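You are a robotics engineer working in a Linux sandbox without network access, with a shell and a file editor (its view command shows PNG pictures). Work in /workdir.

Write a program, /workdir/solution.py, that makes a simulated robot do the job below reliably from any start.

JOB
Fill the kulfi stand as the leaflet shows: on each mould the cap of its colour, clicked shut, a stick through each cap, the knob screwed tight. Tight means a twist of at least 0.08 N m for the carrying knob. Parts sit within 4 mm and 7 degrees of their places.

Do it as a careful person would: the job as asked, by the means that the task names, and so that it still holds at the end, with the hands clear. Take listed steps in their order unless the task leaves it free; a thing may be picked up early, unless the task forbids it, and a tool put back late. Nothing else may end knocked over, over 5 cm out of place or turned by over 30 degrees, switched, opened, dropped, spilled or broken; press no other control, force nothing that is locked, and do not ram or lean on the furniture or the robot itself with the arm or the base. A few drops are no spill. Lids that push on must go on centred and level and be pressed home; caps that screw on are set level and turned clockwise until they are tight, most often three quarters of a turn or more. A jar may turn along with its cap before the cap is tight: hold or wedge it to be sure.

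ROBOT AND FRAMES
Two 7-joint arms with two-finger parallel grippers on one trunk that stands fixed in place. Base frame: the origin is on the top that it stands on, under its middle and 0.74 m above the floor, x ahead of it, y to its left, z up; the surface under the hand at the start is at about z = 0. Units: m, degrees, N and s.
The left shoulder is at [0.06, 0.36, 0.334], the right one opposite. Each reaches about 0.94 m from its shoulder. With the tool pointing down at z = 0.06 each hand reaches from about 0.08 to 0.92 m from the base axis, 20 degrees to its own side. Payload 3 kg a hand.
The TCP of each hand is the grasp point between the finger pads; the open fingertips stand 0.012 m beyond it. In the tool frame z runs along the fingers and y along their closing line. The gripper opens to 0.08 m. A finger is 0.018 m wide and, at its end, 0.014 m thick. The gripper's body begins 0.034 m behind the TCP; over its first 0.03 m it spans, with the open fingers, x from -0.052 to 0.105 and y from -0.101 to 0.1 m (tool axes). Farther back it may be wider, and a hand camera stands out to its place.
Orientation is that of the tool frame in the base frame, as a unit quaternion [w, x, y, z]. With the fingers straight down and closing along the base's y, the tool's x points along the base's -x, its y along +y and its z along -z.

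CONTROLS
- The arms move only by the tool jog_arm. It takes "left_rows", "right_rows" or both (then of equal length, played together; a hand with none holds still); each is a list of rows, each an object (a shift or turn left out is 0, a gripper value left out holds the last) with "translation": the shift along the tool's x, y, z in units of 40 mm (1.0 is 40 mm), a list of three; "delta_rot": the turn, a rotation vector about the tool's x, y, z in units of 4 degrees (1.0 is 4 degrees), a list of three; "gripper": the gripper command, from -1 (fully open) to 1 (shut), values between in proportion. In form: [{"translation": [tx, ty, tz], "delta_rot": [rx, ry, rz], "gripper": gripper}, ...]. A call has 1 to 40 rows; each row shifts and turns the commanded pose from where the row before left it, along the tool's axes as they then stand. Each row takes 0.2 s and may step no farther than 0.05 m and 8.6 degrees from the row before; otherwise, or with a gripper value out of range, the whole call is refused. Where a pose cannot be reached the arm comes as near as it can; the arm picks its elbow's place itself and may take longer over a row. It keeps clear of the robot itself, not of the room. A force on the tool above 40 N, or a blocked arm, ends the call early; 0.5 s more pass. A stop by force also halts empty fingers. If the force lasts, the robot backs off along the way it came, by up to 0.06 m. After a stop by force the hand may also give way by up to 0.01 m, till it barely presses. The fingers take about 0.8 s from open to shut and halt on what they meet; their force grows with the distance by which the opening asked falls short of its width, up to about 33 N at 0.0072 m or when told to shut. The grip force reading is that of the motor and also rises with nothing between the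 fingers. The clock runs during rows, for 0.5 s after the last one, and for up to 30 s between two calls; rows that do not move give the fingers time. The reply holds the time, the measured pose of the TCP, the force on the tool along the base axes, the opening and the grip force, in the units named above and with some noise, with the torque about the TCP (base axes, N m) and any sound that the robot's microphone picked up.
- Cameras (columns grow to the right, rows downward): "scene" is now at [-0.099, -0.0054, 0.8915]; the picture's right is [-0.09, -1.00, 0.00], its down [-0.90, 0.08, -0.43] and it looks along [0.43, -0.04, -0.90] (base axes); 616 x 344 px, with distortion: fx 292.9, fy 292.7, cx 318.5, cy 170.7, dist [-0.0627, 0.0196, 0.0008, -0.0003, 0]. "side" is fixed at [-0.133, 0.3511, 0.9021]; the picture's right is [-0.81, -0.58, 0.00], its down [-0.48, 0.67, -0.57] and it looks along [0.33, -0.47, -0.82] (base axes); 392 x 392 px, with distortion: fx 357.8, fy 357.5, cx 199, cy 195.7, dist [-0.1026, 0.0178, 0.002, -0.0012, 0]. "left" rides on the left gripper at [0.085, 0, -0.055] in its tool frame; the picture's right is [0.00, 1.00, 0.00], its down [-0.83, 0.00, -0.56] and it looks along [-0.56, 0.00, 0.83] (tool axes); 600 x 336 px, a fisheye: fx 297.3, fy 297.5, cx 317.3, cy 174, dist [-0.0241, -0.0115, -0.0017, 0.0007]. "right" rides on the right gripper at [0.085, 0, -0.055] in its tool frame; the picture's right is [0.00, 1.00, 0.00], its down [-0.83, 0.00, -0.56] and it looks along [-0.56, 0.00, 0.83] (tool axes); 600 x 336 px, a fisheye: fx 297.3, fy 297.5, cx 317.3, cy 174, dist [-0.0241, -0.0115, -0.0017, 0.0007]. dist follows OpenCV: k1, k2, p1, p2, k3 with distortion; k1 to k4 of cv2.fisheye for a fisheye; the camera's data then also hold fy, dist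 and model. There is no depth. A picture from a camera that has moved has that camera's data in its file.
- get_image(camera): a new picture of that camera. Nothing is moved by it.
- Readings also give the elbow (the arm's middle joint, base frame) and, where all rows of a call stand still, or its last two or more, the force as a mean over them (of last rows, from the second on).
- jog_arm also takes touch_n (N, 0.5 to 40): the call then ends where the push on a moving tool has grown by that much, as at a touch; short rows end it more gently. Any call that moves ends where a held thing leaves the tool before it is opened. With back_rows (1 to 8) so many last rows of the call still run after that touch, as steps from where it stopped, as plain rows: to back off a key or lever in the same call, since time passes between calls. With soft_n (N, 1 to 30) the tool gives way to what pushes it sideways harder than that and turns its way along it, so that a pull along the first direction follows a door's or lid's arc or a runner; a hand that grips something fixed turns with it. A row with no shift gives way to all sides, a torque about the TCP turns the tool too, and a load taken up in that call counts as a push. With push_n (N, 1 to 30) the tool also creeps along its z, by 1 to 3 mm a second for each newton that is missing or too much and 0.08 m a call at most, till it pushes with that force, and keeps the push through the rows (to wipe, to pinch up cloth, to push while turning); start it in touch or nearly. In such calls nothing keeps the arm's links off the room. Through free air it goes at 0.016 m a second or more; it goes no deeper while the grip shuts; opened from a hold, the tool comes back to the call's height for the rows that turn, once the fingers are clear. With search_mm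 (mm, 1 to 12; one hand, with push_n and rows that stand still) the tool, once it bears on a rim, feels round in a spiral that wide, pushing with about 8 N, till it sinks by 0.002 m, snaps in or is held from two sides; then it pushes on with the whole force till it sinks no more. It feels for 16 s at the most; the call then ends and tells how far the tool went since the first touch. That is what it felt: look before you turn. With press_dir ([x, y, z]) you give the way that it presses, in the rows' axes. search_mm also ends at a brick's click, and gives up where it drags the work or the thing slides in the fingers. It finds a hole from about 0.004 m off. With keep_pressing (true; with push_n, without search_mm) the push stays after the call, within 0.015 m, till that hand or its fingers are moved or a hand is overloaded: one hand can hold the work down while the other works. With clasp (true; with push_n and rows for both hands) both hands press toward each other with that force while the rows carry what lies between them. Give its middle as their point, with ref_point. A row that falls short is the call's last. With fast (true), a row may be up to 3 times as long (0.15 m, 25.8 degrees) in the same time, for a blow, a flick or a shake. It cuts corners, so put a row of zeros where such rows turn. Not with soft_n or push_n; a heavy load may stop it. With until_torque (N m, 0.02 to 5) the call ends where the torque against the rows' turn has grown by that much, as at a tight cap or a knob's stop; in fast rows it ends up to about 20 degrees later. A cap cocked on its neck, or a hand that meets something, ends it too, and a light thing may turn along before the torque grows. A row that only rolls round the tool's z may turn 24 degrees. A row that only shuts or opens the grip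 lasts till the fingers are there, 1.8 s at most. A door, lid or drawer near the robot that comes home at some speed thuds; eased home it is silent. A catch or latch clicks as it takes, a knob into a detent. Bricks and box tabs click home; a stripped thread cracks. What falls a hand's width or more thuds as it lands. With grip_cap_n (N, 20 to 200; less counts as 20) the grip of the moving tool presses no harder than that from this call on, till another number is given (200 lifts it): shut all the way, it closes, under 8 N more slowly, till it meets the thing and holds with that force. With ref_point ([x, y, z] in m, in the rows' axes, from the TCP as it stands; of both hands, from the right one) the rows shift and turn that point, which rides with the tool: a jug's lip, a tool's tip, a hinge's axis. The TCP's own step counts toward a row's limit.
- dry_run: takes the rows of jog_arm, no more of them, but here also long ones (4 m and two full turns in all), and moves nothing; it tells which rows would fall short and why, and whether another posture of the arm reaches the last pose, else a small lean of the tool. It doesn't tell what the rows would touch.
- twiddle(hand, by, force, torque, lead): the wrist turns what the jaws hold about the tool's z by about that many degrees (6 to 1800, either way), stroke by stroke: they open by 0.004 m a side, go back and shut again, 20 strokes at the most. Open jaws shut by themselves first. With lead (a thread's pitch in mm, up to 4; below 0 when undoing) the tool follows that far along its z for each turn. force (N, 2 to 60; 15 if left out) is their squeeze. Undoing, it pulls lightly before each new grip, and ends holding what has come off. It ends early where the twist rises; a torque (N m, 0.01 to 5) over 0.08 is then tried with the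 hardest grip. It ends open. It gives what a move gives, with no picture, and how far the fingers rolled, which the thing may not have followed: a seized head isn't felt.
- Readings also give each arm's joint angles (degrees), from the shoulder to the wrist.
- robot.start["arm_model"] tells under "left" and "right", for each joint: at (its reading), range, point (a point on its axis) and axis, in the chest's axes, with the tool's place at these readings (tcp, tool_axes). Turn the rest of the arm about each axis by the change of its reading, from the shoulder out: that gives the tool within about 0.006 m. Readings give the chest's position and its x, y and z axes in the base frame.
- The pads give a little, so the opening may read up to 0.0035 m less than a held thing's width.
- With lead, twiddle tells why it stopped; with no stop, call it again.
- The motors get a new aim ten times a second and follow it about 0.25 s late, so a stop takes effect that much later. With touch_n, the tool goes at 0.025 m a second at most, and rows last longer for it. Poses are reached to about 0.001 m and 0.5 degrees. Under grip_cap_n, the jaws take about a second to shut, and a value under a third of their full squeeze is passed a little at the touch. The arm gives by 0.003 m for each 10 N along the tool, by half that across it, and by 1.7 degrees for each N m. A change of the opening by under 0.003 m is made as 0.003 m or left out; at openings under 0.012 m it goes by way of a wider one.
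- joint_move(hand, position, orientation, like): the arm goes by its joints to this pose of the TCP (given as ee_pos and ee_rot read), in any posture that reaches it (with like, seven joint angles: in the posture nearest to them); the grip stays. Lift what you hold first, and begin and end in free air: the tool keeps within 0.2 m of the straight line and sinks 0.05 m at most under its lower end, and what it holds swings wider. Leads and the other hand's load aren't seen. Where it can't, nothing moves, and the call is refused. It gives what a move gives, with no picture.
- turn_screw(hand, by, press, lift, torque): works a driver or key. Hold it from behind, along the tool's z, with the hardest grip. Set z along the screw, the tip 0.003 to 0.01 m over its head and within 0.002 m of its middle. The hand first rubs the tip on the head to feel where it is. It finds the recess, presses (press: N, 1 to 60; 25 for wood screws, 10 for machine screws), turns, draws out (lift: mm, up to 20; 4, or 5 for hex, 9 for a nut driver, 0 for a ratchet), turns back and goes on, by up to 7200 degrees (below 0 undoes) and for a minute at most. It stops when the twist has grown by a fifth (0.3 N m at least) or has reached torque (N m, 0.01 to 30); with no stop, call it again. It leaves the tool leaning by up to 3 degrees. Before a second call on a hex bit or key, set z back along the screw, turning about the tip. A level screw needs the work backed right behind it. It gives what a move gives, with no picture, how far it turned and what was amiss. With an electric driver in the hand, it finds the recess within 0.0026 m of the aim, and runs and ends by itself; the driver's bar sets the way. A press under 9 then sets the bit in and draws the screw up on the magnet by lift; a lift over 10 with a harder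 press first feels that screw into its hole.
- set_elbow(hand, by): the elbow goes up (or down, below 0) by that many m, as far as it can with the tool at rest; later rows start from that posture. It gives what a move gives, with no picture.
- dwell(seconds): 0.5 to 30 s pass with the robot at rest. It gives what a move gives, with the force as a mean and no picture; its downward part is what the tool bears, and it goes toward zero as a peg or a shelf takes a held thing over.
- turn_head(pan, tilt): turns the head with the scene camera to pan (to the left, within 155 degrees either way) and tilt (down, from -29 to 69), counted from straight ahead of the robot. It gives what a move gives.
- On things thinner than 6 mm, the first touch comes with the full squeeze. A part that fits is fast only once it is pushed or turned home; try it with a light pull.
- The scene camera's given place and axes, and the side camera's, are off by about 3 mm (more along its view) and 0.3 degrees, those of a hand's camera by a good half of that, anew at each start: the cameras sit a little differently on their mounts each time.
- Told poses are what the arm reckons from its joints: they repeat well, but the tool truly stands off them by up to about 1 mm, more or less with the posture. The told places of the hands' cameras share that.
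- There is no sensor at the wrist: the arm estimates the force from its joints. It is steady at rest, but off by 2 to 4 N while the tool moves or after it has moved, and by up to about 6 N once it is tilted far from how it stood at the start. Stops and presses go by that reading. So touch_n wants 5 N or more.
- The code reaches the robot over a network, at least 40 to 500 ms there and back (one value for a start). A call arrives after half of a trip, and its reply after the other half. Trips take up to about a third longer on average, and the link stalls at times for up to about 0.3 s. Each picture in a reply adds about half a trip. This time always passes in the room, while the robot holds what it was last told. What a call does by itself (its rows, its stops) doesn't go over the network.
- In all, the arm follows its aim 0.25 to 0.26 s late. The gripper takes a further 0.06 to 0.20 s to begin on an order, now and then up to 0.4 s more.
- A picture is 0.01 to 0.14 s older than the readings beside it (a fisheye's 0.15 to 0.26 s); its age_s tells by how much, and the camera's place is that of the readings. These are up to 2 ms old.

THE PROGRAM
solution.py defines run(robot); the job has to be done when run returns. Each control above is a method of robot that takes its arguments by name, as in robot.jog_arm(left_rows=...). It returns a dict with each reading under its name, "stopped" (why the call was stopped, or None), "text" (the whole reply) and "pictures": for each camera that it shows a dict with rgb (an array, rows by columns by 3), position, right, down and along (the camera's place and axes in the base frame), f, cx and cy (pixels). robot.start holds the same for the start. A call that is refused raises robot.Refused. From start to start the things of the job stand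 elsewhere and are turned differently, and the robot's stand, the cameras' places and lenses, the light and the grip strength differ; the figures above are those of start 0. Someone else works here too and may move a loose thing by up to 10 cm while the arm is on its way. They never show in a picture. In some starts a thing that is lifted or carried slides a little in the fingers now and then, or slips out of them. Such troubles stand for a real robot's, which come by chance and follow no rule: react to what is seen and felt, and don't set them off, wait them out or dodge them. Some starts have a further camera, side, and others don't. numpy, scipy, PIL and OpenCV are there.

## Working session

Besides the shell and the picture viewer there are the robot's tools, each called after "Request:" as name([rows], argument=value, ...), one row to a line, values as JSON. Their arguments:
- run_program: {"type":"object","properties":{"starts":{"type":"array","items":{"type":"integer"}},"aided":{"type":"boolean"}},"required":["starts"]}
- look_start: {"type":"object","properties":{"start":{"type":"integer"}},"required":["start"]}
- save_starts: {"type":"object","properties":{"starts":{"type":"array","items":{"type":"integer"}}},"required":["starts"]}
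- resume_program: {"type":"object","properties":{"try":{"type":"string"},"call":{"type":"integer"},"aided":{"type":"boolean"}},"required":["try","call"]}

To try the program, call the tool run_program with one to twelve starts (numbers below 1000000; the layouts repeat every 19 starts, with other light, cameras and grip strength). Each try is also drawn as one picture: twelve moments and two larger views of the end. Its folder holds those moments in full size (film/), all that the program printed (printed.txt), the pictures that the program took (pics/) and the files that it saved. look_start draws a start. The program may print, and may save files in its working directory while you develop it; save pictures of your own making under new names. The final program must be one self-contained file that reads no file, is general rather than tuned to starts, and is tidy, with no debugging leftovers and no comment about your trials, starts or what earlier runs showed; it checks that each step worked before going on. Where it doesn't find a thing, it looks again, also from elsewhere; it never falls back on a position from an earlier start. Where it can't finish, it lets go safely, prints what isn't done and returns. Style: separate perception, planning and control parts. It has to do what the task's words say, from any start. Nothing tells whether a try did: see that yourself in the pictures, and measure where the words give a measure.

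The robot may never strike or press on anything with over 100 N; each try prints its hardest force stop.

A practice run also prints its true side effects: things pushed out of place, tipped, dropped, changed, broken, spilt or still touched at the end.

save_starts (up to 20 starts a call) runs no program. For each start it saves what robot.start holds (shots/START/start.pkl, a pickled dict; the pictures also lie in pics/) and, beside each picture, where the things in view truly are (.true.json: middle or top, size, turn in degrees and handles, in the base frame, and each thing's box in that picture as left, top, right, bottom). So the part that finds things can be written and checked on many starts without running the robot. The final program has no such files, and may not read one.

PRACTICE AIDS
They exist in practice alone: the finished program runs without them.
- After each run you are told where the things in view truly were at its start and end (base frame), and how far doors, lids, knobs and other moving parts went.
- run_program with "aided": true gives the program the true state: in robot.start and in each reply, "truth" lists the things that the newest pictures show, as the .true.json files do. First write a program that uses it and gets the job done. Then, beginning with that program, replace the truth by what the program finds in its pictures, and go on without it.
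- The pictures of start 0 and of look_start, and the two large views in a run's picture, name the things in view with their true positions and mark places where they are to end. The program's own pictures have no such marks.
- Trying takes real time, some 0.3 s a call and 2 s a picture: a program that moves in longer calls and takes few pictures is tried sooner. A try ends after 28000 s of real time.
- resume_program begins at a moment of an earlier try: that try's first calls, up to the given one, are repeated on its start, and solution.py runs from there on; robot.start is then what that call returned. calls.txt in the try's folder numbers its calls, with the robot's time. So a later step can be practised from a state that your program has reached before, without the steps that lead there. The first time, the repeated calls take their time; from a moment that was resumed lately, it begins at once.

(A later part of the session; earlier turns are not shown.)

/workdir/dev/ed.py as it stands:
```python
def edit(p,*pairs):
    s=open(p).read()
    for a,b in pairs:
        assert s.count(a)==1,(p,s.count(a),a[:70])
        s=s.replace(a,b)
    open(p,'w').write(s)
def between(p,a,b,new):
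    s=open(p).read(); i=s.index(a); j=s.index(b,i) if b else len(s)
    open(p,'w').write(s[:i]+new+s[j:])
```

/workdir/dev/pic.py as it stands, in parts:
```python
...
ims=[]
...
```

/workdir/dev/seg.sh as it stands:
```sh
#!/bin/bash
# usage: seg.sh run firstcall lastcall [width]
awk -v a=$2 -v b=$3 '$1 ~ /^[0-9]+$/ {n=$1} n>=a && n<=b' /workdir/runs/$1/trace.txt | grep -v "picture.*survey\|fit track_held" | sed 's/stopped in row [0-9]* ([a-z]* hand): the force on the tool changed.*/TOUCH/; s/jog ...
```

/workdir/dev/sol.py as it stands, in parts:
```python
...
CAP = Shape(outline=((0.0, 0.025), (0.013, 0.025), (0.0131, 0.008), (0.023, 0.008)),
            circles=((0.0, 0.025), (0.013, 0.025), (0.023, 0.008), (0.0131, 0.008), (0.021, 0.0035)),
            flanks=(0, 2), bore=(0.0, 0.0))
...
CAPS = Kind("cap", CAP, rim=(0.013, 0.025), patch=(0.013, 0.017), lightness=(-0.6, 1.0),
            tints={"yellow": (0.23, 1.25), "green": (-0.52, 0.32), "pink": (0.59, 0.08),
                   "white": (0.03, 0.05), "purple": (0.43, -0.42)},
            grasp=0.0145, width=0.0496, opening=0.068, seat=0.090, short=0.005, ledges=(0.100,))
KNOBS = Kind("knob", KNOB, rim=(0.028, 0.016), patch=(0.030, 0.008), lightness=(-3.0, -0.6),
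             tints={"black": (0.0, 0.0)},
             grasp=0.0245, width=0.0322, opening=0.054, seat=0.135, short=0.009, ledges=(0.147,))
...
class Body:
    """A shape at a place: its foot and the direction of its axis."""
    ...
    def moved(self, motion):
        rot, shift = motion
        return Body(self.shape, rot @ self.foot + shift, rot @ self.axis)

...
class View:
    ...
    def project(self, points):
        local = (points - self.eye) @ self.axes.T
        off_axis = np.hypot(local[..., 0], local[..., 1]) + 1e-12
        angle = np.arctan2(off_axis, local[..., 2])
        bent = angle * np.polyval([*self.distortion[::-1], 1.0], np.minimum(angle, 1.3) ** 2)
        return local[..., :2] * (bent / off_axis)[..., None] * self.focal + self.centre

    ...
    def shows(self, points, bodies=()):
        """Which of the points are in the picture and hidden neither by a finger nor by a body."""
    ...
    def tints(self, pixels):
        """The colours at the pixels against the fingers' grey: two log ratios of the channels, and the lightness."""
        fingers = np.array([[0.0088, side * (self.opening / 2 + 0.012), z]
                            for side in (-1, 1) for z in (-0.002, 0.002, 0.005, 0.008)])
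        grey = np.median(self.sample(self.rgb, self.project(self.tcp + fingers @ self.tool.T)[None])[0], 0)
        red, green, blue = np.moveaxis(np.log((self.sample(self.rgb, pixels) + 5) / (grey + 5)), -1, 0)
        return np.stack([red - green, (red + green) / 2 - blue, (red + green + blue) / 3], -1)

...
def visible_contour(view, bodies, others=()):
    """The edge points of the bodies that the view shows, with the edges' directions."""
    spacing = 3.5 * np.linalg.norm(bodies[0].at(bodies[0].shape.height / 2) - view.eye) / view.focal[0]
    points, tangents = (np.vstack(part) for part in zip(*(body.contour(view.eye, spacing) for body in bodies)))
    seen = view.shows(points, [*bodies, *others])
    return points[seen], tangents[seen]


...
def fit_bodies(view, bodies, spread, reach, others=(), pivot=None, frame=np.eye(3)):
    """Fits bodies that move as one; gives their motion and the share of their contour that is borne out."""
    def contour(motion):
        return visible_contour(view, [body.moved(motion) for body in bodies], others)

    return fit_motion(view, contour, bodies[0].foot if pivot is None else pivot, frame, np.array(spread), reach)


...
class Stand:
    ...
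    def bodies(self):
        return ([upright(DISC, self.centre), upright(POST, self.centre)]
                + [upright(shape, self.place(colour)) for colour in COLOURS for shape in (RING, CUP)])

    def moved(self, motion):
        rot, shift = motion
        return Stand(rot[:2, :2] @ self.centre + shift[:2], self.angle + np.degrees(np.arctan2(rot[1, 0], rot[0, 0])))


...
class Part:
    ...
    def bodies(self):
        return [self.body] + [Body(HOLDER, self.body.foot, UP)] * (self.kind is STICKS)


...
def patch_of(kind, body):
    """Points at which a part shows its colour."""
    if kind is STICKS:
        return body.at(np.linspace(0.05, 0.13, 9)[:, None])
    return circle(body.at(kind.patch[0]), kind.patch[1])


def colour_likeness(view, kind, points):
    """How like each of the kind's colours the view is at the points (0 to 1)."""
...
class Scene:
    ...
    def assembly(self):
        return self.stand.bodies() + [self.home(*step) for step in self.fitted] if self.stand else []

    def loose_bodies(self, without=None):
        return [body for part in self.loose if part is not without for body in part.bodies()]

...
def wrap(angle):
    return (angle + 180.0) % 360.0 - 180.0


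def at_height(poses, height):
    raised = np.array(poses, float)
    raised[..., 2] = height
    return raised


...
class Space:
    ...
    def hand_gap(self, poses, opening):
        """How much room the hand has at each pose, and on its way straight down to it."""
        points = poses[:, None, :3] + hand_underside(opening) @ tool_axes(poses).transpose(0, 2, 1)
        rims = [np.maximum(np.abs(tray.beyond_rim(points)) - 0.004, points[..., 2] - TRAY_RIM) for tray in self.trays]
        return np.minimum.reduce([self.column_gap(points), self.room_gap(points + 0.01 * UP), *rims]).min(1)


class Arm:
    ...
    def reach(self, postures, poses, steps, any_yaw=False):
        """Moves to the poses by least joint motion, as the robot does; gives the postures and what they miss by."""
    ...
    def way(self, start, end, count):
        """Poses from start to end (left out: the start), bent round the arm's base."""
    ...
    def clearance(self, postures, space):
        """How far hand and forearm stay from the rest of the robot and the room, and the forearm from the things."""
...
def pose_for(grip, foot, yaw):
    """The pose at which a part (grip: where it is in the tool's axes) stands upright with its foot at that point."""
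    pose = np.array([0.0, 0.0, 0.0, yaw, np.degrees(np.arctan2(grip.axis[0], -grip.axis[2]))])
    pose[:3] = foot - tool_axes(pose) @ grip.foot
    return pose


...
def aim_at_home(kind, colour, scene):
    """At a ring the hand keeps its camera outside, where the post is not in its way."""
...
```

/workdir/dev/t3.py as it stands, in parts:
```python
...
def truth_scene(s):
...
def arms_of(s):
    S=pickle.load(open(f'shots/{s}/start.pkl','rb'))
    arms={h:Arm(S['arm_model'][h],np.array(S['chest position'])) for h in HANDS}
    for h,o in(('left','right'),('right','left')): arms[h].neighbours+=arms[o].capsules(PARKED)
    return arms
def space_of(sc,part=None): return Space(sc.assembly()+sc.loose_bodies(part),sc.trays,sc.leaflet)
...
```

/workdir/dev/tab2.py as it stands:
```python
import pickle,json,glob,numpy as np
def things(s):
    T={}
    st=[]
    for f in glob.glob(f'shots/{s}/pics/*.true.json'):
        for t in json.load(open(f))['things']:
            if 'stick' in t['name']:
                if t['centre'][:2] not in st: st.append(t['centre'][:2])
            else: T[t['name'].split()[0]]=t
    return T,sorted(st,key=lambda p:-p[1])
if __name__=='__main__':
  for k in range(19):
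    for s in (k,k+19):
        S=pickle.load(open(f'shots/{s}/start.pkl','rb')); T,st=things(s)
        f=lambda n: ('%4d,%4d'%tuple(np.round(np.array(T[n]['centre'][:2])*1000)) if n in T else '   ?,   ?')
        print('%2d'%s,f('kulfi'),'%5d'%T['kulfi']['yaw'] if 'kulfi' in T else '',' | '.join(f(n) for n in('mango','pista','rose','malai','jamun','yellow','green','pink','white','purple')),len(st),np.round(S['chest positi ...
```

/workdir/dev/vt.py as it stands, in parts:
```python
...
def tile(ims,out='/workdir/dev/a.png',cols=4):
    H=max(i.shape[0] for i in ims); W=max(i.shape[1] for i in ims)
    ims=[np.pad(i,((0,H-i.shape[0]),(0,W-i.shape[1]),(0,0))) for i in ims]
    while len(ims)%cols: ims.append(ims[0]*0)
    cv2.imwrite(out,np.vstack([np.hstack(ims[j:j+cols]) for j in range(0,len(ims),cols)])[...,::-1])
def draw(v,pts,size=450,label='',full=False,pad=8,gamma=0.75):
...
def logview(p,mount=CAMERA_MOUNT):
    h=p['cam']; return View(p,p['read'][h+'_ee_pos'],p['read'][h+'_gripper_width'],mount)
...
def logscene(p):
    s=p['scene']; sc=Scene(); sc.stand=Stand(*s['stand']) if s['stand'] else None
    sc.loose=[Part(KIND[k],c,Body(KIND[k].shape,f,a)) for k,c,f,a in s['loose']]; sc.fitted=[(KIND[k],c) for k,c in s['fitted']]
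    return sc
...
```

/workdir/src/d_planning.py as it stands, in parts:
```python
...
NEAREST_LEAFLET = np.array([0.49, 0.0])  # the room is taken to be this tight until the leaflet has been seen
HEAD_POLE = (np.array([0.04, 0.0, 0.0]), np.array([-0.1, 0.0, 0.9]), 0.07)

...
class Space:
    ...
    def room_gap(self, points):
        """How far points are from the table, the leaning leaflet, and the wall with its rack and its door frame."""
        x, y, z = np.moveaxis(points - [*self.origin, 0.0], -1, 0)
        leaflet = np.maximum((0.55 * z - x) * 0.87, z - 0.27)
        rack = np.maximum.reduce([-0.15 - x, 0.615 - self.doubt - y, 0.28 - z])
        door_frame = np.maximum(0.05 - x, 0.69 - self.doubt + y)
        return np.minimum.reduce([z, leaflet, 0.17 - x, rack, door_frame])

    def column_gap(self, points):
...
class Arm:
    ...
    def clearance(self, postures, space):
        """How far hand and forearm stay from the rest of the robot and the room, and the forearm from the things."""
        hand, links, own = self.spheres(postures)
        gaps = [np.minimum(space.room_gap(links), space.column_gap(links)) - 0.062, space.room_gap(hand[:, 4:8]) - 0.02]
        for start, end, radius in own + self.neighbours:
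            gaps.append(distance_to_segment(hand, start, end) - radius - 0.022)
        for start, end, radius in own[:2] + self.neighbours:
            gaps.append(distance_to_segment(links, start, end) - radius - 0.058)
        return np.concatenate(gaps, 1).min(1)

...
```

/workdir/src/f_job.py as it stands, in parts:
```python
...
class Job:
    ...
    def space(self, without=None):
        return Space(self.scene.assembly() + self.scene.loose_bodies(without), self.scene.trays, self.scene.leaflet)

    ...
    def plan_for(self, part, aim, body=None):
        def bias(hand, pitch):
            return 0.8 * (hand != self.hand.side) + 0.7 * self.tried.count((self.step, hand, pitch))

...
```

```bash
cd /workdir && export OMP_NUM_THREADS=1 OPENBLAS_NUM_THREADS=1 && python3 - <<'EOF'
import sys; sys.path.insert(0,'dev')
from ed import *
edit('src/d_planning.py',("""        gaps = [np.minimum(space.room_gap(links), space.column_gap(links)) - 0.062, space.room_gap(hand[:, 4:8]) - 0.02]
""","""        gaps = [np.minimum(space.room_gap(links), space.column_gap(links)) - 0.062, space.room_gap(hand[:, 4:8]) - 0.02,
                (np.abs(np.abs(hand) - np.abs(self.base) * [1, 1, 0]) - BASE_PLATE).max(2)]
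"""),("""HEAD_POLE =""","""BASE_PLATE = np.array([0.123, 0.14, 0.08])  # how far the hand's corners keep from either arm's foot
HEAD_POLE ="""))
edit('src/f_job.py',("0.7 * self.tried.count((self.step, hand, pitch))","0.7 * self.tried.count((self.step, hand, pitch)) ** 2"))
EOF
dev/seg.sh 026_start35 218 245 200; dev/seg.sh 026_start21 396 412 200
```

```text
219 t389.6 l j3 [0.2891 0.1041 0.3096] [14. -0.4] F[ 0.6 1.1 -1.4] w0.0227 q[65,-37,-16,156,-12,60,72] 
220 t393.9 l joi [ 0.2899 -0.1349 0.3096] [-139.8 -0.1] F[-1.2 -0.5 -0.4] w0.0227 q[11,2,54,121,-2,58,-74] 9.4 
221 t395.4 l j1 [ 0.2901 -0.1348 0.3096] [-139.8 -0.1] F[-1.2 -0.4 -0.4] w0.0677 q[11,2,54,121,-2,58,-74] 
222 t396.9 l j4 [ 0.2404 -0.1836 0.2195] [-139.8 0.1] F[ 0.3 0.1 -0.1] w0.0677 q[23,19,51,120,-19,50,-55] 
223 t397.8 l j1 [ 0.2403 -0.1835 0.2198] [-139.8 -0.1] F[ 0.1 -0.5 -0.3] w0.0677 q[22,19,51,120,-19,50,-55] 
 picture 39 green-cap sight<pick
 fit track_part n1 r10 support 0.53 foot [ 0.2424 -0.1831 0.004 ] moved [2.4 0.9 0. ] turn [0. 0. 0.]
226 t406.6 l j6 ouch_n=7.0 [ 0.2427 -0.1835 0.0581] [-139.8 0. ] F[ 0.6 0.9 -0.2] w0.0677 q[35,38,35,119,-38,35,-43] 
 picture 40 green-cap sight<pick
 fit track_part n1 r10 support 0.32 foot [ 0.2424 -0.1839 0.004 ] moved [ 0. -0.8 0. ] turn [0. 0. 0.]
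229 t410.6 l j2 ouch_n=7.0 [ 0.2424 -0.1836 0.0181] [-139.8 0. ] F[ 0.5 -0.7 -2.1] w0.0677 q[38,42,31,117,-42,32,-41] 
230 t412.4 l j1 [ 0.2424 -0.1836 0.0182] [-139.8 -0.1] F[ 0.2 -0.8 -2.2] w0.0494 q[38,42,31,117,-42,32,-41] 
231 t414.3 l j6 [ 0.2422 -0.1836 0.1995] [-139.8 0. ] F[ 0.3 0.5 -1.9] w0.0494 q[24,21,49,120,-21,48,-54] 
!! there is no way to carry the cap
232 t419.5 l j20 [0.4738 0.3661 0.1993] [-143.6 -0.3] F[-1.1 0. -0.9] w0.0494 q[-26,-11,26,152,8,38,-150] 
 picture 41 green-cap look_at_held<look_at_held
 truth: green mould cap [0.242, -0.184, 0.016] -> [0.474, 0.365, 0.197] tilt 0 yaw -88.0
 held cap by [-2. -0.1 1.6] turn 0.8 foot in tool [-1.9 -0. 15.8]
235 t427.2 l j5 ouch_n=7.0 [0.4753 0.366 0.0693] [-143.6 -1.1] F[-0.4 0.3 -1.6] w0.0494 q[-24,13,20,152,-14,17,-135] 
236 t429.6 l j2 ouch_n=7.0 [0.475 0.366 0.0272] [-143.7 -1. ] F[-0.5 -0.2 -1.4] w0.0494 q[-19,21,13,150,-22,11,-129] 
237 t431.9 l j8 ouch_n=7.0 [0.4747 0.3658 0.0182] [-143.7 -0.9] F[ 1.7 1.2 -0.9] w0.0494 q[-17,23,11,149,-23,10,-127] ["TOUCH
238 t433.0 l j1 [0.4748 0.3657 0.0181] [-143.7 -0.9] F[ 1.7 1.1 -1. ] w0.0685 q[-17,23,11,149,-23,10,-128] 
239 t435.1 l j7 [0.4741 0.3663 0.2202] [-143.7 -1.1] F[-0.1 0.1 -2.1] w0.0685 q[-28,-14,27,151,11,43,-153] 
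240 t436.4 l j3 [0.4731 0.3672 0.3106] [-143.7 -1.1] F[-0.2 0.8 -2. ] w0.0685 q[-25,-23,23,144,11,59,-154] 
241 t441.6 l joi [0.3501 0.1199 0.3197] [-0.2 28.7] F[ 0.2 2.2 -0.5] w0.0685 q[34,-14,-2,134,14,85,27] 2.1 
 truth: green mould cap [0.474, 0.365, 0.197] -> [0.474, 0.365, 0.016] tilt 0 yaw -88.0
244 t444.9 l joi [0.2499 0.2603 0.3201] [ 0.1 29.1] F[ 0. 0.6 -0.8] w0.0685 q[16,-43,2,157,10,94,16] 0.3 
396 t680.3 l joi [ 0.3019 -0.3983 0.3097] [-90.2 -25.7] F[ 2.7 -0.7 -0.4] w0.0678 q[36,45,49,79,-33,45,-3] 0.7 
397 t681.2 l j1 [ 0.3023 -0.398 0.31 ] [-90.1 -25.9] F[ 2.7 -0.6 -0.2] w0.0678 q[36,45,49,79,-33,45,-3] 
398 t683.4 l j4 [ 0.2652 -0.4644 0.2211] [-90.1 -25.9] F[ 1.7 -0.3 -0.6] w0.0678 q[51,60,41,62,-37,44,-1] 
399 t687.7 l j4 ouch_n=7.0 [ 0.2641 -0.4643 0.1294] [-90.1 -25.9] F[ 1.7 -1.7 0.5] w0.0678 q[53,67,37,61,-39,37,-1] 
 picture 71 purple-cap sight<pick
 fit track_part n1 r10 support 0.42 foot [ 0.265 -0.4626 0.004 ] moved [1. 1.4 0. ] turn [0. 0. 0.]
402 t692.5 l j3 ouch_n=7.0 [ 0.2652 -0.4626 0.0617] [-90.1 -25.9] F[ 1.7 -0.7 -0.1] w0.0678 q[56,74,34,57,-39,33,-2] 
 picture 72 purple-cap sight<pick
 fit track_part n1 r10 support 0.30 foot [ 0.2655 -0.4613 0.004 ] moved [0.5 1.3 0. ] turn [0. 0. 0.]
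405 t697.2 l j2 ouch_n=7.0 [ 0.2659 -0.4617 0.0218] [-90.2 -25.9] F[ 0.7 -0.5 0.2] w0.0678 q[47,94,67,49,-80,44,5] 
406 t699.0 l j1 [ 0.2662 -0.4617 0.0219] [-90.1 -25.9] F[ 1. -0.5 0.1] w0.0495 q[47,94,67,49,-80,44,5] 
407 t700.9 l j6 [ 0.2671 -0.4616 0.1996] [-90.1 -25.8] F[ 1.3 -1. -0.5] w0.0495 q[41,76,69,60,-71,54,8] 
!! there is no way to carry the cap
408 t705.9 l j20 [0.3853 0.1162 0.2002] [-35.8 -25.8] F[ 1.4 -1.7 -0.6] w0.0495 q[-82,41,105,161,-87,31,61] 
 picture 73 purple-cap look_at_held<look_at_held
 truth: purple mould cap [0.265, -0.462, 0.016] -> [0.386, 0.116, 0.194] tilt 0 yaw -36.0
 held SLID cap by [-2.2 -0.1 1.7] turn 0.1 foot in tool [ 6. -0. 17.6]
411 t713.2 l j5 ouch_n=7.0 [0.3835 0.1178 0.0729] [-35.9 -25.8] F[ 1.4 -1.5 -0.1] w0.0495 q[-53,46,69,154,-123,33,85] 
412 t715.6 l j2 ouch_n=7.0 [0.3823 0.1176 0.0306] [-35.9 -25.8] F[ 0.4 -0.6 -1.2] w0.0495 q[-48,53,62,151,-132,37,88] 
```

```bash
cd /workdir && dev/seg.sh 026_start27 340 352 220; dev/seg.sh 026_start27 370 380 220;  dev/seg.sh 026_start27 396 412 220; grep "survey:" runs/026_start27/trace.txt | sed 's/.*black/black/'
```

```text
340 t602.2 l j9 ouch_n=7.0 [ 0.3905 -0. 0.1167] [-76.8 0.2] F[0. 2.3 1. ] w0.023 q[19,14,26,139,-14,29,-20] ["TOUCH
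341 t605.3 l j12 push_n=30 [ 0.3914 -0.0012 0.115 ] [-76.8 0.1] F[-4.9 4.9 30.5] w0.0234 q[19,14,26,139,-14,28,-20] ['heard: snap']
342 t606.9 l j4 [0.3902 0.0003 0.2082] [-76.8 0.1] F[ 0.2 0.6 -1.3] w0.023 q[17,1,31,138,0,42,-29] 
343 t607.8 l j1 [ 0.3921 -0.0012 0.22 ] [-76.8 -0. ] F[ 1.2 0.2 -0.9] w0.023 q[17,-1,31,137,0,43,-29] 
 picture 58 purple-cap confirm<take_step
 truth: purple mould cap [0.39, 0.002, 0.127] -> [0.39, 0.001, 0.102] tilt 0 yaw -38.0
 fit track_stand n22 r10 support 0.38 foot [ 0.4035 -0.0612 0. ] moved [-0.7 0.2 0. ] turn [0. 0. 0.2]
 fit locate n1 r6 support 0.41 foot [0.3891 0.0011 0.09 ] moved [0.4 0.1 0. ] turn [0. 0. 0.]
== black-knob
346 t614.6 l j3 [ 0.3924 -0.0005 0.3105] [-76.8 -0. ] F[-0.2 0.9 0.1] w0.023 q[17,-10,29,132,5,57,-34] 
347 t617.2 l joi [ 0.3522 -0.3599 0.3097] [-45. -25.9] F[-0.3 2.9 0.1] w0.023 q[63,31,8,85,-22,42,38] 0.9 
348 t618.5 l j1 [ 0.3524 -0.3597 0.3098] [-45.2 -25.9] F[0. 2.6 0.4] w0.0542 q[63,31,8,85,-22,42,38] 
349 t620.2 l j5 [ 0.3541 -0.4443 0.2203] [-45. -25.9] F[-0.6 2.5 -0.9] w0.0542 q[68,56,7,56,-23,46,38] 
350 t624.4 l j3 ouch_n=7.0 [ 0.3539 -0.4441 0.1348] [-45.2 -25.9] F[1.1 2.4 1.4] w0.0542 q[68,63,5,56,-24,40,40] 
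 picture 59 black-knob sight<pick
 fit track_part n1 r10 support 0.54 foot [ 0.354 -0.4409 0.004 ] moved [0. 3.1 0. ] turn [0. 0. 0.]
!! the black knob is not where it was
372 t653.7 r joi [ 0.3501 -0.1193 0.3196] [ 0.1 29.1] F[ 0.4 -1. 1.8] w0.0644 q[31,-14,1,134,15,85,27] 1.2 
 survey: Stand(centre=array([ 0.404, -0.062]), angle=np.float64(175.0)) bamboo-stick[ 0.452 -0.4 ] bamboo-stick[ 0.456 -0.45 ] bamboo-stick[ 0.448 -0.35 ] bamboo-stick[ 0.444 -0.3 ] bamboo-stick[ 0.44 -0.25] black-knob[ 
== black-knob
375 t669.3 r joi [ 0.3871 -0.4523 0.3099] [145.1 -13.9] F[ 0.9 -0.5 0.2] w0.0644 q[7,-30,-23,147,-6,74,-155] 0.5 
376 t670.6 r j1 [ 0.3871 -0.4524 0.3099] [145.1 -13.9] F[ 0.9 -0.5 0.3] w0.0542 q[7,-30,-23,147,-6,74,-155] 
377 t672.2 r j4 [ 0.3558 -0.4438 0.2197] [145.1 -13.9] F[-0.1 -1.1 1.1] w0.0542 q[6,-28,-25,160,-8,59,-155] 
378 t673.8 r j1 ouch_n=7.0 [ 0.3559 -0.4438 0.1988] [145.1 -13.9] F[ 1.1 -1.3 1.2] w0.0542 q[6,-24,-26,162,-8,54,-156] 
 picture 66 black-knob sight<pick
 fit track_part n1 r10 support 0.49 foot [ 0.3564 -0.4412 0.004 ] moved [0.4 2.8 0. ] turn [0. 0. 0.]
!! the black knob is not where it was
397 t703.4 l joi [0.3195 0.1699 0.3804] [-0. 29.] F[ 1.4 2.8 -0.8] w0.0542 q[30,-26,-2,136,12,96,26] 1.2 
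400 t706.7 l joi [0.4202 0.0294 0.3798] [-0.1 29.1] F[0.2 1.7 0.8] w0.0542 q[32,3,3,107,16,95,33] 4.5 
 survey: Stand(centre=array([ 0.404, -0.062]), angle=np.float64(176.0)) bamboo-stick[ 0.44 -0.25] bamboo-stick[ 0.456 -0.452] bamboo-stick[ 0.452 -0.4 ] bamboo-stick[ 0.444 -0.3 ] bamboo-stick[ 0.448 -0.35 ] black-knob[ 
== black-knob
403 t721.2 l joi [ 0.3526 -0.3602 0.3097] [135. 26.1] F[ 0.3 1.9 -1.2] w0.0542 q[65,31,5,85,-20,41,-144] 0.7 
404 t722.1 l j1 [ 0.3528 -0.3594 0.3099] [135. 26.1] F[-0.1 1.5 -0.6] w0.0542 q[65,31,5,86,-20,41,-144] 
405 t723.8 l j5 [ 0.3535 -0.4439 0.2216] [135. 26.1] F[ 0.1 1.7 -0.9] w0.0542 q[69,56,5,56,-21,46,-143] 
406 t724.8 l j1 [ 0.3537 -0.444 0.2201] [135. 26.1] F[ 0.6 2.8 -0.6] w0.0542 q[69,56,5,57,-21,46,-142] 
 picture 73 black-knob sight<pick
 fit track_part n1 r10 support 0.54 foot [ 0.3546 -0.4427 0.004 ] moved [0.6 1.3 0. ] turn [0. 0. 0.]
409 t733.2 l j5 ouch_n=7.0 [ 0.3543 -0.443 0.0714] [135.1 26.1] F[-0.7 1.4 -0.4] w0.0542 q[70,70,1,52,-21,36,-140] 
 picture 74 black-knob sight<pick
 fit track_part n1 r10 support 0.44 foot [ 0.3558 -0.4427 0.004 ] moved [ 1.2 -0. 0. ] turn [0. 0. 0.]
412 t737.2 l j2 ouch_n=7.0 [ 0.3556 -0.4428 0.0312] [135.1 26.1] F[ 0.7 1.4 -0.2] w0.0542 q[70,77,1,46,-21,35,-140] 
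black-knob[ 0.354 -0.444]
black-knob[ 0.356 -0.444]
black-knob[ 0.354 -0.444]
```

```bash
cd /workdir && export OMP_NUM_THREADS=1 OPENBLAS_NUM_THREADS=1 && cat dev/pic.py dev/t3.py && cat > dev/t42.py <<'EOF'
from vt import *
L=pickle.load(open('runs/026_start27/log.pkl','rb')); ims=[]
for i in (59,66,73,74):
    p=L[i]; v=logview(p,p['mount']); sc=logscene(p); part=[q for q in sc.loose if q.kind is KNOBS][0]
    others=sc.assembly()+sc.loose_bodies(without=part)
    m,s=fit_bodies(v,part.bodies(),[0.003,0.003,0,0,0,0],10,others); b=part.body.moved(m)
    patch=patch_of(KNOBS,b); vis=v.shows(patch,others)
    print(i,s,vis.sum(),np.median(v.tints(v.project(patch)[None])[0],0),colour_likeness(v,KNOBS,patch))
    ims.append(draw(v,[visible_contour(v,[b])[0],patch],300,str(i),pad=25))
tile(ims)
EOF
python3 dev/t42.py
```

```text
from vt import *
# usage: pic.py run:index ... ; draws the scene as believed
ims=[]
K={'mould':MOULD,'cap':CAP,'knob':KNOB,'stick':STICK}
for a in sys.argv[1:]:
    run,i=a.split(':'); L=pickle.load(open(f'runs/{run}/log.pkl','rb')); p=L[int(i)]; v=logview(p,p['mount']); sc=p['scene']; pts=[]
    for k,c,f,ax in sc['loose']: pts.append(Body(K[k],f,ax).contour(v.eye,0.006)[0])
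    pts=[np.vstack(pts)] if pts else []
    if sc['stand']: pts.append(np.vstack([b.contour(v.eye,0.008)[0] for b in Stand(*sc['stand']).bodies()]))
    ims.append(draw(v,pts,780,a+' '+p['tag'],full=True))
tile(ims,cols=2)
from vt import *
from tab2 import things
names=dict(mango=0,pista=1,rose=2,malai=3,jamun=4)
ROOM=pickle.load(open('/workdir/dev/room.pkl','rb'))
def truth_scene(s):
    T,st=things(s); sc=Scene(); sc.stand=Stand(np.array(T['kulfi']['centre'][:2]),(T['kulfi']['yaw']-90-144)%72+144.)
    for n,k in names.items(): sc.loose.append(Part(MOULDS,COLOURS[k],upright(MOULD,T[n]['centre'],T[n]['foot_top_z'][0])))
    for n in COLOURS: sc.loose.append(Part(CAPS,n,upright(CAP,T[n]['centre'],0.004)))
    y,p=np.array(T['yellow']['centre']),np.array(T['pink']['centre']); sc.loose.append(Part(KNOBS,'black',upright(KNOB,y+0.1035*unit(y-p),0.004)))
    for x in st: sc.loose.append(Part(STICKS,'bamboo',upright(STICK,x,0.004)))
    if s in ROOM: sc.trays=[Tray(*t) for t in ROOM[s][0]]; sc.leaflet=ROOM[s][1]
    else:
        a=T['yellow']['yaw']+90; c=y[:2]+0.015*heading(a)-0.018*heading(a+90)
        sc.trays=[Tray(c,a),Tray(np.array([0.372,c[1]+0.597]),0.)]; sc.leaflet=np.array([0.552,c[1]+0.295])
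    return sc
def arms_of(s):
    S=pickle.load(open(f'shots/{s}/start.pkl','rb'))
    arms={h:Arm(S['arm_model'][h],np.array(S['chest position'])) for h in HANDS}
    for h,o in(('left','right'),('right','left')): arms[h].neighbours+=arms[o].capsules(PARKED)
    return arms
def space_of(sc,part=None): return Space(sc.assembly()+sc.loose_bodies(part),sc.trays,sc.leaflet)
if __name__=='__main__':
  for s in map(int,sys.argv[1:]):
    sc=truth_scene(s); arms=arms_of(s)
    use='right'; out=[]; t=time.time()
    for kind,c in STEPS:
        part=sc.candidates(kind,c)[0]; sp=space_of(sc,part)
        pl=plan_pick(arms,sp,kind,part.body,aim_at_home(kind,c,sc),lambda h,p:0.8*(h!=use))
        if pl is None: out.append('NONE')
        else:
            use=pl.hand; ok=plan_travel(arms[use],PARKED,pl.posture,sp) is not None
            out.append('%s%s:%.1f%s'%(use[0],'%+d'%pl.pose[4] if pl.pose[4] else '',pl.cost,'s'*int(pl.sidestep.any())+('' if ok else '!T')))
        sc.loose.remove(part); sc.fitted.append((kind,c))
    print(s,' '.join(out[:5]),'|',' '.join(out[5:10]),'|',out[10],'|',' '.join(out[11:]),'%.0fs'%(time.time()-t),flush=True)
59 0.5362911744997085 16 [-0.1005 -0.1117 -0.9637] [0.2481]
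66 0.4867245477272414 16 [ 0.0403 -0.0599 -0.2646] [0.1776]
73 0.5420221481729915 16 [ 0.0455 -0.0253 -0.7314] [0.8461]
74 0.4369869401634452 16 [-0.0082 -0.0271 -1.7147] [0.9516]
```

View /workdir/dev/a.png

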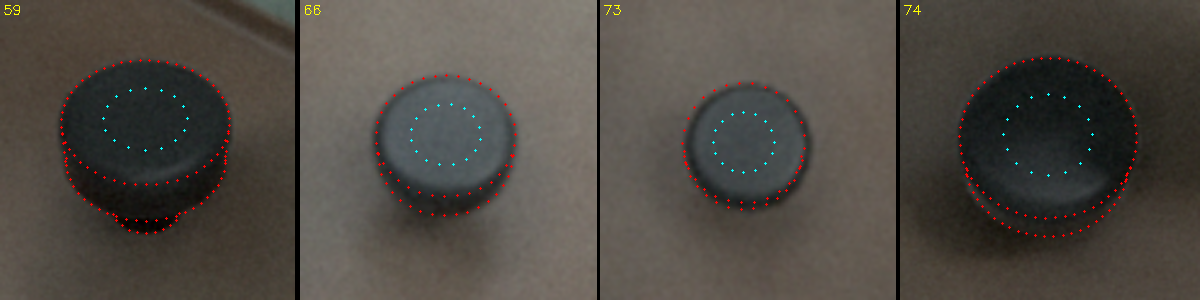

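```bash
cd /workdir && export OMP_NUM_THREADS=1 OPENBLAS_NUM_THREADS=1 && cat > dev/t43.py <<'EOF'
from t3 import *
L=pickle.load(open('runs/026_start35/log.pkl','rb')); p=L[41]; sc=logscene(p); t=truth_scene(35%19); sc.trays=t.trays; sc.leaflet=t.leaflet
sp=space_of(sc); arm=arms_of(16)['left']; h=p['scene']['held']; grip=Body(CAP,h[2],h[3])
aim=aim_at_home(CAPS,'green',sc)
poses = np.array([pose_for(grip, aim.foot, wrap(yaw)) for yaw in aim.yaws]); print(poses,sp.hand_gap(poses,CAPS.opening))
q=np.array([[24,21,49,120,-21,48,-54.]]); st=np.array([[0.2422,-0.1836,0.1995,-139.8,0]])
for e in poses:
  for k in (0,1):
    g=e.copy(); turn=wrap(g[3]-st[0,3]); turn-=k*360*np.sign(turn); g[3]=st[0,3]+turn
    qq=q.copy(); out=[]
    for a,b in ((st,at_height(g,st[0,2])[None]),(at_height(g,st[0,2])[None],g[None])):
        for ps in arm.way(a,b,8):
            qq,miss=arm.reach(qq,ps,5); out.append((arm.clearance(qq,sp)[0],np.minimum(qq-arm.limits[:,0],arm.limits[:,1]-qq).min(),miss[0]))
    print(turn.round(),np.min(out,0),np.max(out,0)[2],qq.round())
EOF
python3 dev/t43.py; dev/seg.sh 026_start35 255 275 170
```

```text
[[ 0.3472  0.0577  0.1042 86.2154 -0.1076]
 [ 0.3472  0.0577  0.1042 74.2154 -0.1076]
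 [ 0.3472  0.0577  0.1042 98.2154 -0.1076]] [0.007  0.0001 0.0049]
-134.0 [  0.099  -32.6313   0.    ] 4.6950721088734326e-11 [[ -12.   11.   54.  152.  -23.   23. -211.]]
226.0 [  0.0963 -21.1875   0.    ] 1.199040866595169e-14 [[ 12.   7.  32. 153. -10.  22. 140.]]
-146.0 [  0.0991 -44.3681   0.    ] 1.324155477766542e-07 [[ -11.   11.   53.  152.  -22.   23. -223.]]
214.0 [ 0.0964 -9.355   0.    ] 1.021405182655144e-14 [[ 12.   7.  33. 153. -11.  22. 128.]]
-122.0 [  0.0989 -20.5366   0.    ] 1.1586408221742062e-10 [[ -11.   11.   53.  152.  -22.   23. -199.]]
238.0 [  0.0963 -33.0158   0.    ] 8.93729534823251e-15 [[ 13.   7.  32. 153. -10.  22. 152.]]
255 t459.6 r joi [ 0.2497 -0.26 0.3199] [ 0.3 28.7] F[-1.9 -0.6 -0.1] w0.0642 q[14,-43,5,157,11,94,14] 0.3 
258 t462.8 r joi [ 0.3503 -0.1192 0.3199] [-0.1 29.2] F[ 0. -1.8 -2.4] w0.0642 q[31,-14,1,134,15,86,27] 1.5 
 survey: Stand(centre=array([0.35 , 0.122]), angle=np.float64(194.0)) white-cap[ 0.236 -0.1 ] pink-cap[ 0.326 -0.086] green-cap[0.474 0.364] purple-cap[ 0.254 -0.268] bam
== pink-cap
261 t474.4 r joi [ 0.3255 -0.0865 0.31 ] [120. 0.1] F[ 0.3 0.4 -0.5] w0.0642 q[46,-28,0,150,0,58,-74] 0.2 
262 t475.8 r j1 [ 0.3256 -0.0865 0.3101] [119.9 0.1] F[ 0.3 0.5 -0.6] w0.0682 q[46,-28,0,150,0,58,-74] 
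263 t477.1 r j3 [ 0.326 -0.0863 0.2199] [119.9 0.1] F[-0.9 0.1 0.2] w0.0682 q[45,-19,1,157,0,42,-74] 
264 t478.0 r j1 [ 0.3258 -0.0863 0.2202] [119.9 0.1] F[-0.8 0.3 0.1] w0.0682 q[45,-19,1,157,0,42,-74] 
 picture 48 pink-cap sight<pick
 fit track_part n1 r10 support 0.57 foot [ 0.3272 -0.0857 0.004 ] moved [1.2 0.3 0. ] turn [0. 0. 0.]
267 t486.7 r j6 ouch_n=7.0 [ 0.3269 -0.0862 0.0585] [119.9 -0.1] F[ 0. -1.3 1.1] w0.0682 q[44,11,1,158,-1,10,-73] 
 picture 49 pink-cap sight<pick
 fit track_part n1 r10 support 0.29 foot [ 0.3271 -0.0855 0.004 ] moved [-0.1 0.2 0. ] turn [0. 0. 0.]
270 t490.6 r j2 ouch_n=7.0 [ 0.3271 -0.0864 0.0185] [119.9 0. ] F[-0.6 0.6 0. ] w0.0682 q[45,20,0,156,-2,4,-72] 
271 t492.4 r j1 [ 0.3271 -0.0865 0.0186] [119.9 0. ] F[-0.6 0.6 0.1] w0.0494 q[45,20,0,156,-2,4,-72] 
272 t494.3 r j6 [ 0.3268 -0.087 0.2003] [119.9 0.1] F[ 0.3 -1.7 -1.7] w0.0494 q[42,-16,3,158,1,38,-75] 
273 t496.5 r j7 [0.41 0.0977 0.2001] [157.9 -0.1] F[ 0. -0.9 -0.4] w0.0494 q[49,14,4,121,-1,45,-104] 
 picture 50 pink-cap look_at_held<look_at_held
 truth: pink mould cap [0.327, -0.085, 0.016] -> [0.409, 0.098, 0.197] tilt 0 yaw -46.0
 held cap by [-1.4 -0. 1.8] turn 0.4 foot in tool [-2. -0. 16.4]
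 fit track_stand n18 r10 support 0.34 foot [0.3512 0.1213 0. ] moved [ 1.2 -0.7 0. ] turn [0. 0. 0.1]
```

```bash
cd /workdir && python3 - <<'EOF'
import pickle,glob,numpy as np
for s in (0,1,5,16,18):
    S=pickle.load(open(f'shots/{s}/start.pkl','rb'))
    for h in('left','right'): print(s,h,np.array(S['arm_model'][h]['range']).round().tolist(),np.round(S['arm_model'][h]['at']))
EOF
```

```text
0 left [[-164.0, 164.0], [-99.0, 99.0], [-164.0, 164.0], [6.0, 174.0], [-164.0, 164.0], [-33.0, 179.0], [-209.0, 119.0]] [25. 29.  7. 81. -3. 70. 32.]
0 right [[-164.0, 164.0], [-99.0, 99.0], [-164.0, 164.0], [6.0, 174.0], [-164.0, 164.0], [-33.0, 179.0], [-209.0, 119.0]] [ -4. -39.  -0. 159.  -0.  61.  -4.]
1 left [[-164.0, 164.0], [-99.0, 99.0], [-164.0, 164.0], [6.0, 174.0], [-164.0, 164.0], [-33.0, 179.0], [-209.0, 119.0]] [13. 14.  5. 97. -1. 69. 18.]
1 right [[-164.0, 164.0], [-99.0, 99.0], [-164.0, 164.0], [6.0, 174.0], [-164.0, 164.0], [-33.0, 179.0], [-209.0, 119.0]] [  5. -25.   4. 145.   2.  60.   7.]
5 left [[-164.0, 164.0], [-99.0, 99.0], [-164.0, 164.0], [6.0, 174.0], [-164.0, 164.0], [-33.0, 179.0], [-209.0, 119.0]] [ 10.  16.   5. 105.  -1.  60.  15.]
5 right [[-164.0, 164.0], [-99.0, 99.0], [-164.0, 164.0], [6.0, 174.0], [-164.0, 164.0], [-33.0, 179.0], [-209.0, 119.0]] [ 11.  -5.   6. 125.   1.  59.  17.]
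16 left [[-164.0, 164.0], [-99.0, 99.0], [-164.0, 164.0], [6.0, 174.0], [-164.0, 164.0], [-33.0, 179.0], [-209.0, 119.0]] [ -2.  -8.   0. 126.   0.  62.  -2.]
16 right [[-164.0, 164.0], [-99.0, 99.0], [-164.0, 164.0], [6.0, 174.0], [-164.0, 164.0], [-33.0, 179.0], [-209.0, 119.0]] [ 17.   2.   5. 120.  -0.  58.  22.]
18 left [[-164.0, 164.0], [-99.0, 99.0], [-164.0, 164.0], [6.0, 174.0], [-164.0, 164.0], [-33.0, 179.0], [-209.0, 119.0]] [28. 22.  5. 97. -2. 61. 34.]
18 right [[-164.0, 164.0], [-99.0, 99.0], [-164.0, 164.0], [6.0, 174.0], [-164.0, 164.0], [-33.0, 179.0], [-209.0, 119.0]] [ -5. -29.   3. 155.   2.  54.  -3.]
```

```bash
cd /workdir && for f in runs/0[012]*/trace.txt; do grep -n "left the tool\|thud\|not between" $f | head -8 | while IFS=: read n rest; do if echo "$rest" | grep -q "left the tool"; then echo "--- $f $(head -n $n $f | grep '^==' | tail -1)"; head -n $n $f | grep "^[0-9]" | tail -2 | sed 's/  */ /g; s/q\[[^]]*\]//; s/F\[[^]]*\]//' | cut -c1-260;  tail -n +$n $f | grep -m1 "truth" | cut -c1-150; fi; done; done
```

```text
--- runs/015_start5/trace.txt == pink-mould
95 t163.3 r jog t_rows=1 [0.3713 0.2828 0.0831] [90. -0.1]  w0.042  
96 t165.0 r jog t_rows=6 [0.3711 0.2827 0.2242] [90. -0.4]  w0.0053  ['stopped in row 5 (right hand): the held thing left the tool; the commanded pose is now the measured one']
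--- runs/021_start2/trace.txt == purple-cap
401 t608.2 r jog t_rows=6 [ 0.2658 -0.4599 0.1998] [-45.3 38.2]  w0.0484  
402 t613.0 r jog t_rows=20 [0.4096 0.1278 0.2 ] [ 0.1 38.2]  w0.0244  ['heard: thud','stopped in row 20 (right hand): the held thing left the tool; the commanded pose is now the measured one']
      truth: purple mould cap [0.265, -0.462, 0.016] -> [0.424, 0.173, 0.016] tilt 180 yaw 8.0
--- runs/021_start2/trace.txt == purple-cap
401 t608.2 r jog t_rows=6 [ 0.2658 -0.4599 0.1998] [-45.3 38.2]  w0.0484  
402 t613.0 r jog t_rows=20 [0.4096 0.1278 0.2 ] [ 0.1 38.2]  w0.0244  ['heard: thud','stopped in row 20 (right hand): the held thing left the tool; the commanded pose is now the measured one']
      truth: purple mould cap [0.265, -0.462, 0.016] -> [0.424, 0.173, 0.016] tilt 180 yaw 8.0
--- runs/021_start6/trace.txt == yellow-mould
36 t50.3 r jog t_rows=1 [0.3029 0.2148 0.0831] [-0. 0.]  w0.0423  
37 t51.5 r jog t_rows=6 [0.3031 0.214 0.1863] [ 0. -0.2]  w0.0081  ['stopped in row 4 (right hand): the held thing left the tool; the commanded pose is now the measured one']
      truth: mango mould [0.303, 0.215, 0.048] -> [0.303, 0.217, 0.048] tilt 0 yaw -90.0
--- runs/021_start6/trace.txt == yellow-mould
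36 t50.3 r jog t_rows=1 [0.3029 0.2148 0.0831] [-0. 0.]  w0.0423  
37 t51.5 r jog t_rows=6 [0.3031 0.214 0.1863] [ 0. -0.2]  w0.0081  ['stopped in row 4 (right hand): the held thing left the tool; the commanded pose is now the measured one']
      truth: mango mould [0.303, 0.215, 0.048] -> [0.303, 0.217, 0.048] tilt 0 yaw -90.0
--- runs/026_start19/trace.txt == white-mould
132 t229.6 r jog t_rows=6 [ 0.3978 -0.0472 0.2641] [-151. 0.]  w0.0424  
135 t236.2 r jog t_rows=4 ouch_n=7.0 [ 0.3984 -0.0463 0.1761] [-151. 0.]  w0.0011  ['stopped in row 4 (right hand): the held thing left the tool; the commanded pose is now the measured one']
      truth: malai mould [0.398, -0.047, 0.229] -> [0.398, -0.049, 0.056] tilt 0 yaw 118.0
--- runs/026_start19/trace.txt == white-mould
132 t229.6 r jog t_rows=6 [ 0.3978 -0.0472 0.2641] [-151. 0.]  w0.0424  
135 t236.2 r jog t_rows=4 ouch_n=7.0 [ 0.3984 -0.0463 0.1761] [-151. 0.]  w0.0011  ['stopped in row 4 (right hand): the held thing left the tool; the commanded pose is now the measured one']
      truth: malai mould [0.398, -0.047, 0.229] -> [0.398, -0.049, 0.056] tilt 0 yaw 118.0
--- runs/026_start19/trace.txt == yellow-stick
493 t1085.8 r jog t_rows=1 [ 0.4251 -0.2908 0.1354] [-44.9 0. ]  w0.0059  
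494 t1087.5 r jog t_rows=6 [ 0.4247 -0.2907 0.283 ] [-44.9 -0. ]  w0.0  ['stopped in row 5 (right hand): the held thing left the tool; the commanded pose is now the measured one']
      truth: stick [0.327, -0.013, 0.211] tilt 5
--- runs/026_start19/trace.txt == yellow-stick
493 t1085.8 r jog t_rows=1 [ 0.4251 -0.2908 0.1354] [-44.9 0. ]  w0.0059  
494 t1087.5 r jog t_rows=6 [ 0.4247 -0.2907 0.283 ] [-44.9 -0. ]  w0.0  ['stopped in row 5 (right hand): the held thing left the tool; the commanded pose is now the measured one']
      truth: stick [0.327, -0.013, 0.211] tilt 5
--- runs/026_start34/trace.txt == pink-stick
483 t933.5 r jog t_rows=1 [ 0.4621 -0.3605 0.1352] [129.9 -0.1]  w0.006  
484 t934.6 r jog t_rows=6 [ 0.4615 -0.3605 0.2304] [129.9 0. ]  w0.0  ['stopped in row 4 (right hand): the held thing left the tool; the commanded pose is now the measured one']
--- runs/026_start34/trace.txt == pink-stick
483 t933.5 r jog t_rows=1 [ 0.4621 -0.3605 0.1352] [129.9 -0.1]  w0.006  
484 t934.6 r jog t_rows=6 [ 0.4615 -0.3605 0.2304] [129.9 0. ]  w0.0  ['stopped in row 4 (right hand): the held thing left the tool; the commanded pose is now the measured one']
--- runs/026_start36/trace.txt == pink-mould
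107 t180.2 r jog t_rows=1 [0.3736 0.29 0.0827] [120.1 -0.2]  w0.0422  
108 t181.5 r jog t_rows=6 [0.3737 0.29 0.1844] [120.1 -0.3]  w0.0  ['stopped in row 4 (right hand): the held thing left the tool; the commanded pose is now the measured one']
      truth: rose mould [0.373, 0.29, 0.048] -> [0.375, 0.292, 0.048] tilt 0 yaw -88.0
--- runs/026_start36/trace.txt == pink-mould
107 t180.2 r jog t_rows=1 [0.3736 0.29 0.0827] [120.1 -0.2]  w0.0422  
108 t181.5 r jog t_rows=6 [0.3737 0.29 0.1844] [120.1 -0.3]  w0.0  ['stopped in row 4 (right hand): the held thing left the tool; the commanded pose is now the measured one']
      truth: rose mould [0.373, 0.29, 0.048] -> [0.375, 0.292, 0.048] tilt 0 yaw -88.0
--- runs/026_start36/trace.txt == pink-mould
205 t348.2 r jog t_rows=1 [0.3743 0.292 0.0828] [119.9 0. ]  w0.0418  
206 t349.7 r jog t_rows=6 [0.3741 0.2916 0.1926] [119.9 -0.1]  w0.0  ['stopped in row 4 (right hand): the held thing left the tool; the commanded pose is now the measured one']
      truth: rose mould [0.374, 0.293, 0.048] -> [0.386, -0.053, 0.228] tilt 0 yaw -126.0
--- runs/026_start36/trace.txt == pink-mould
205 t348.2 r jog t_rows=1 [0.3743 0.292 0.0828] [119.9 0. ]  w0.0418  
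206 t349.7 r jog t_rows=6 [0.3741 0.2916 0.1926] [119.9 -0.1]  w0.0  ['stopped in row 4 (right hand): the held thing left the tool; the commanded pose is now the measured one']
      truth: rose mould [0.374, 0.293, 0.048] -> [0.386, -0.053, 0.228] tilt 0 yaw -126.0
```

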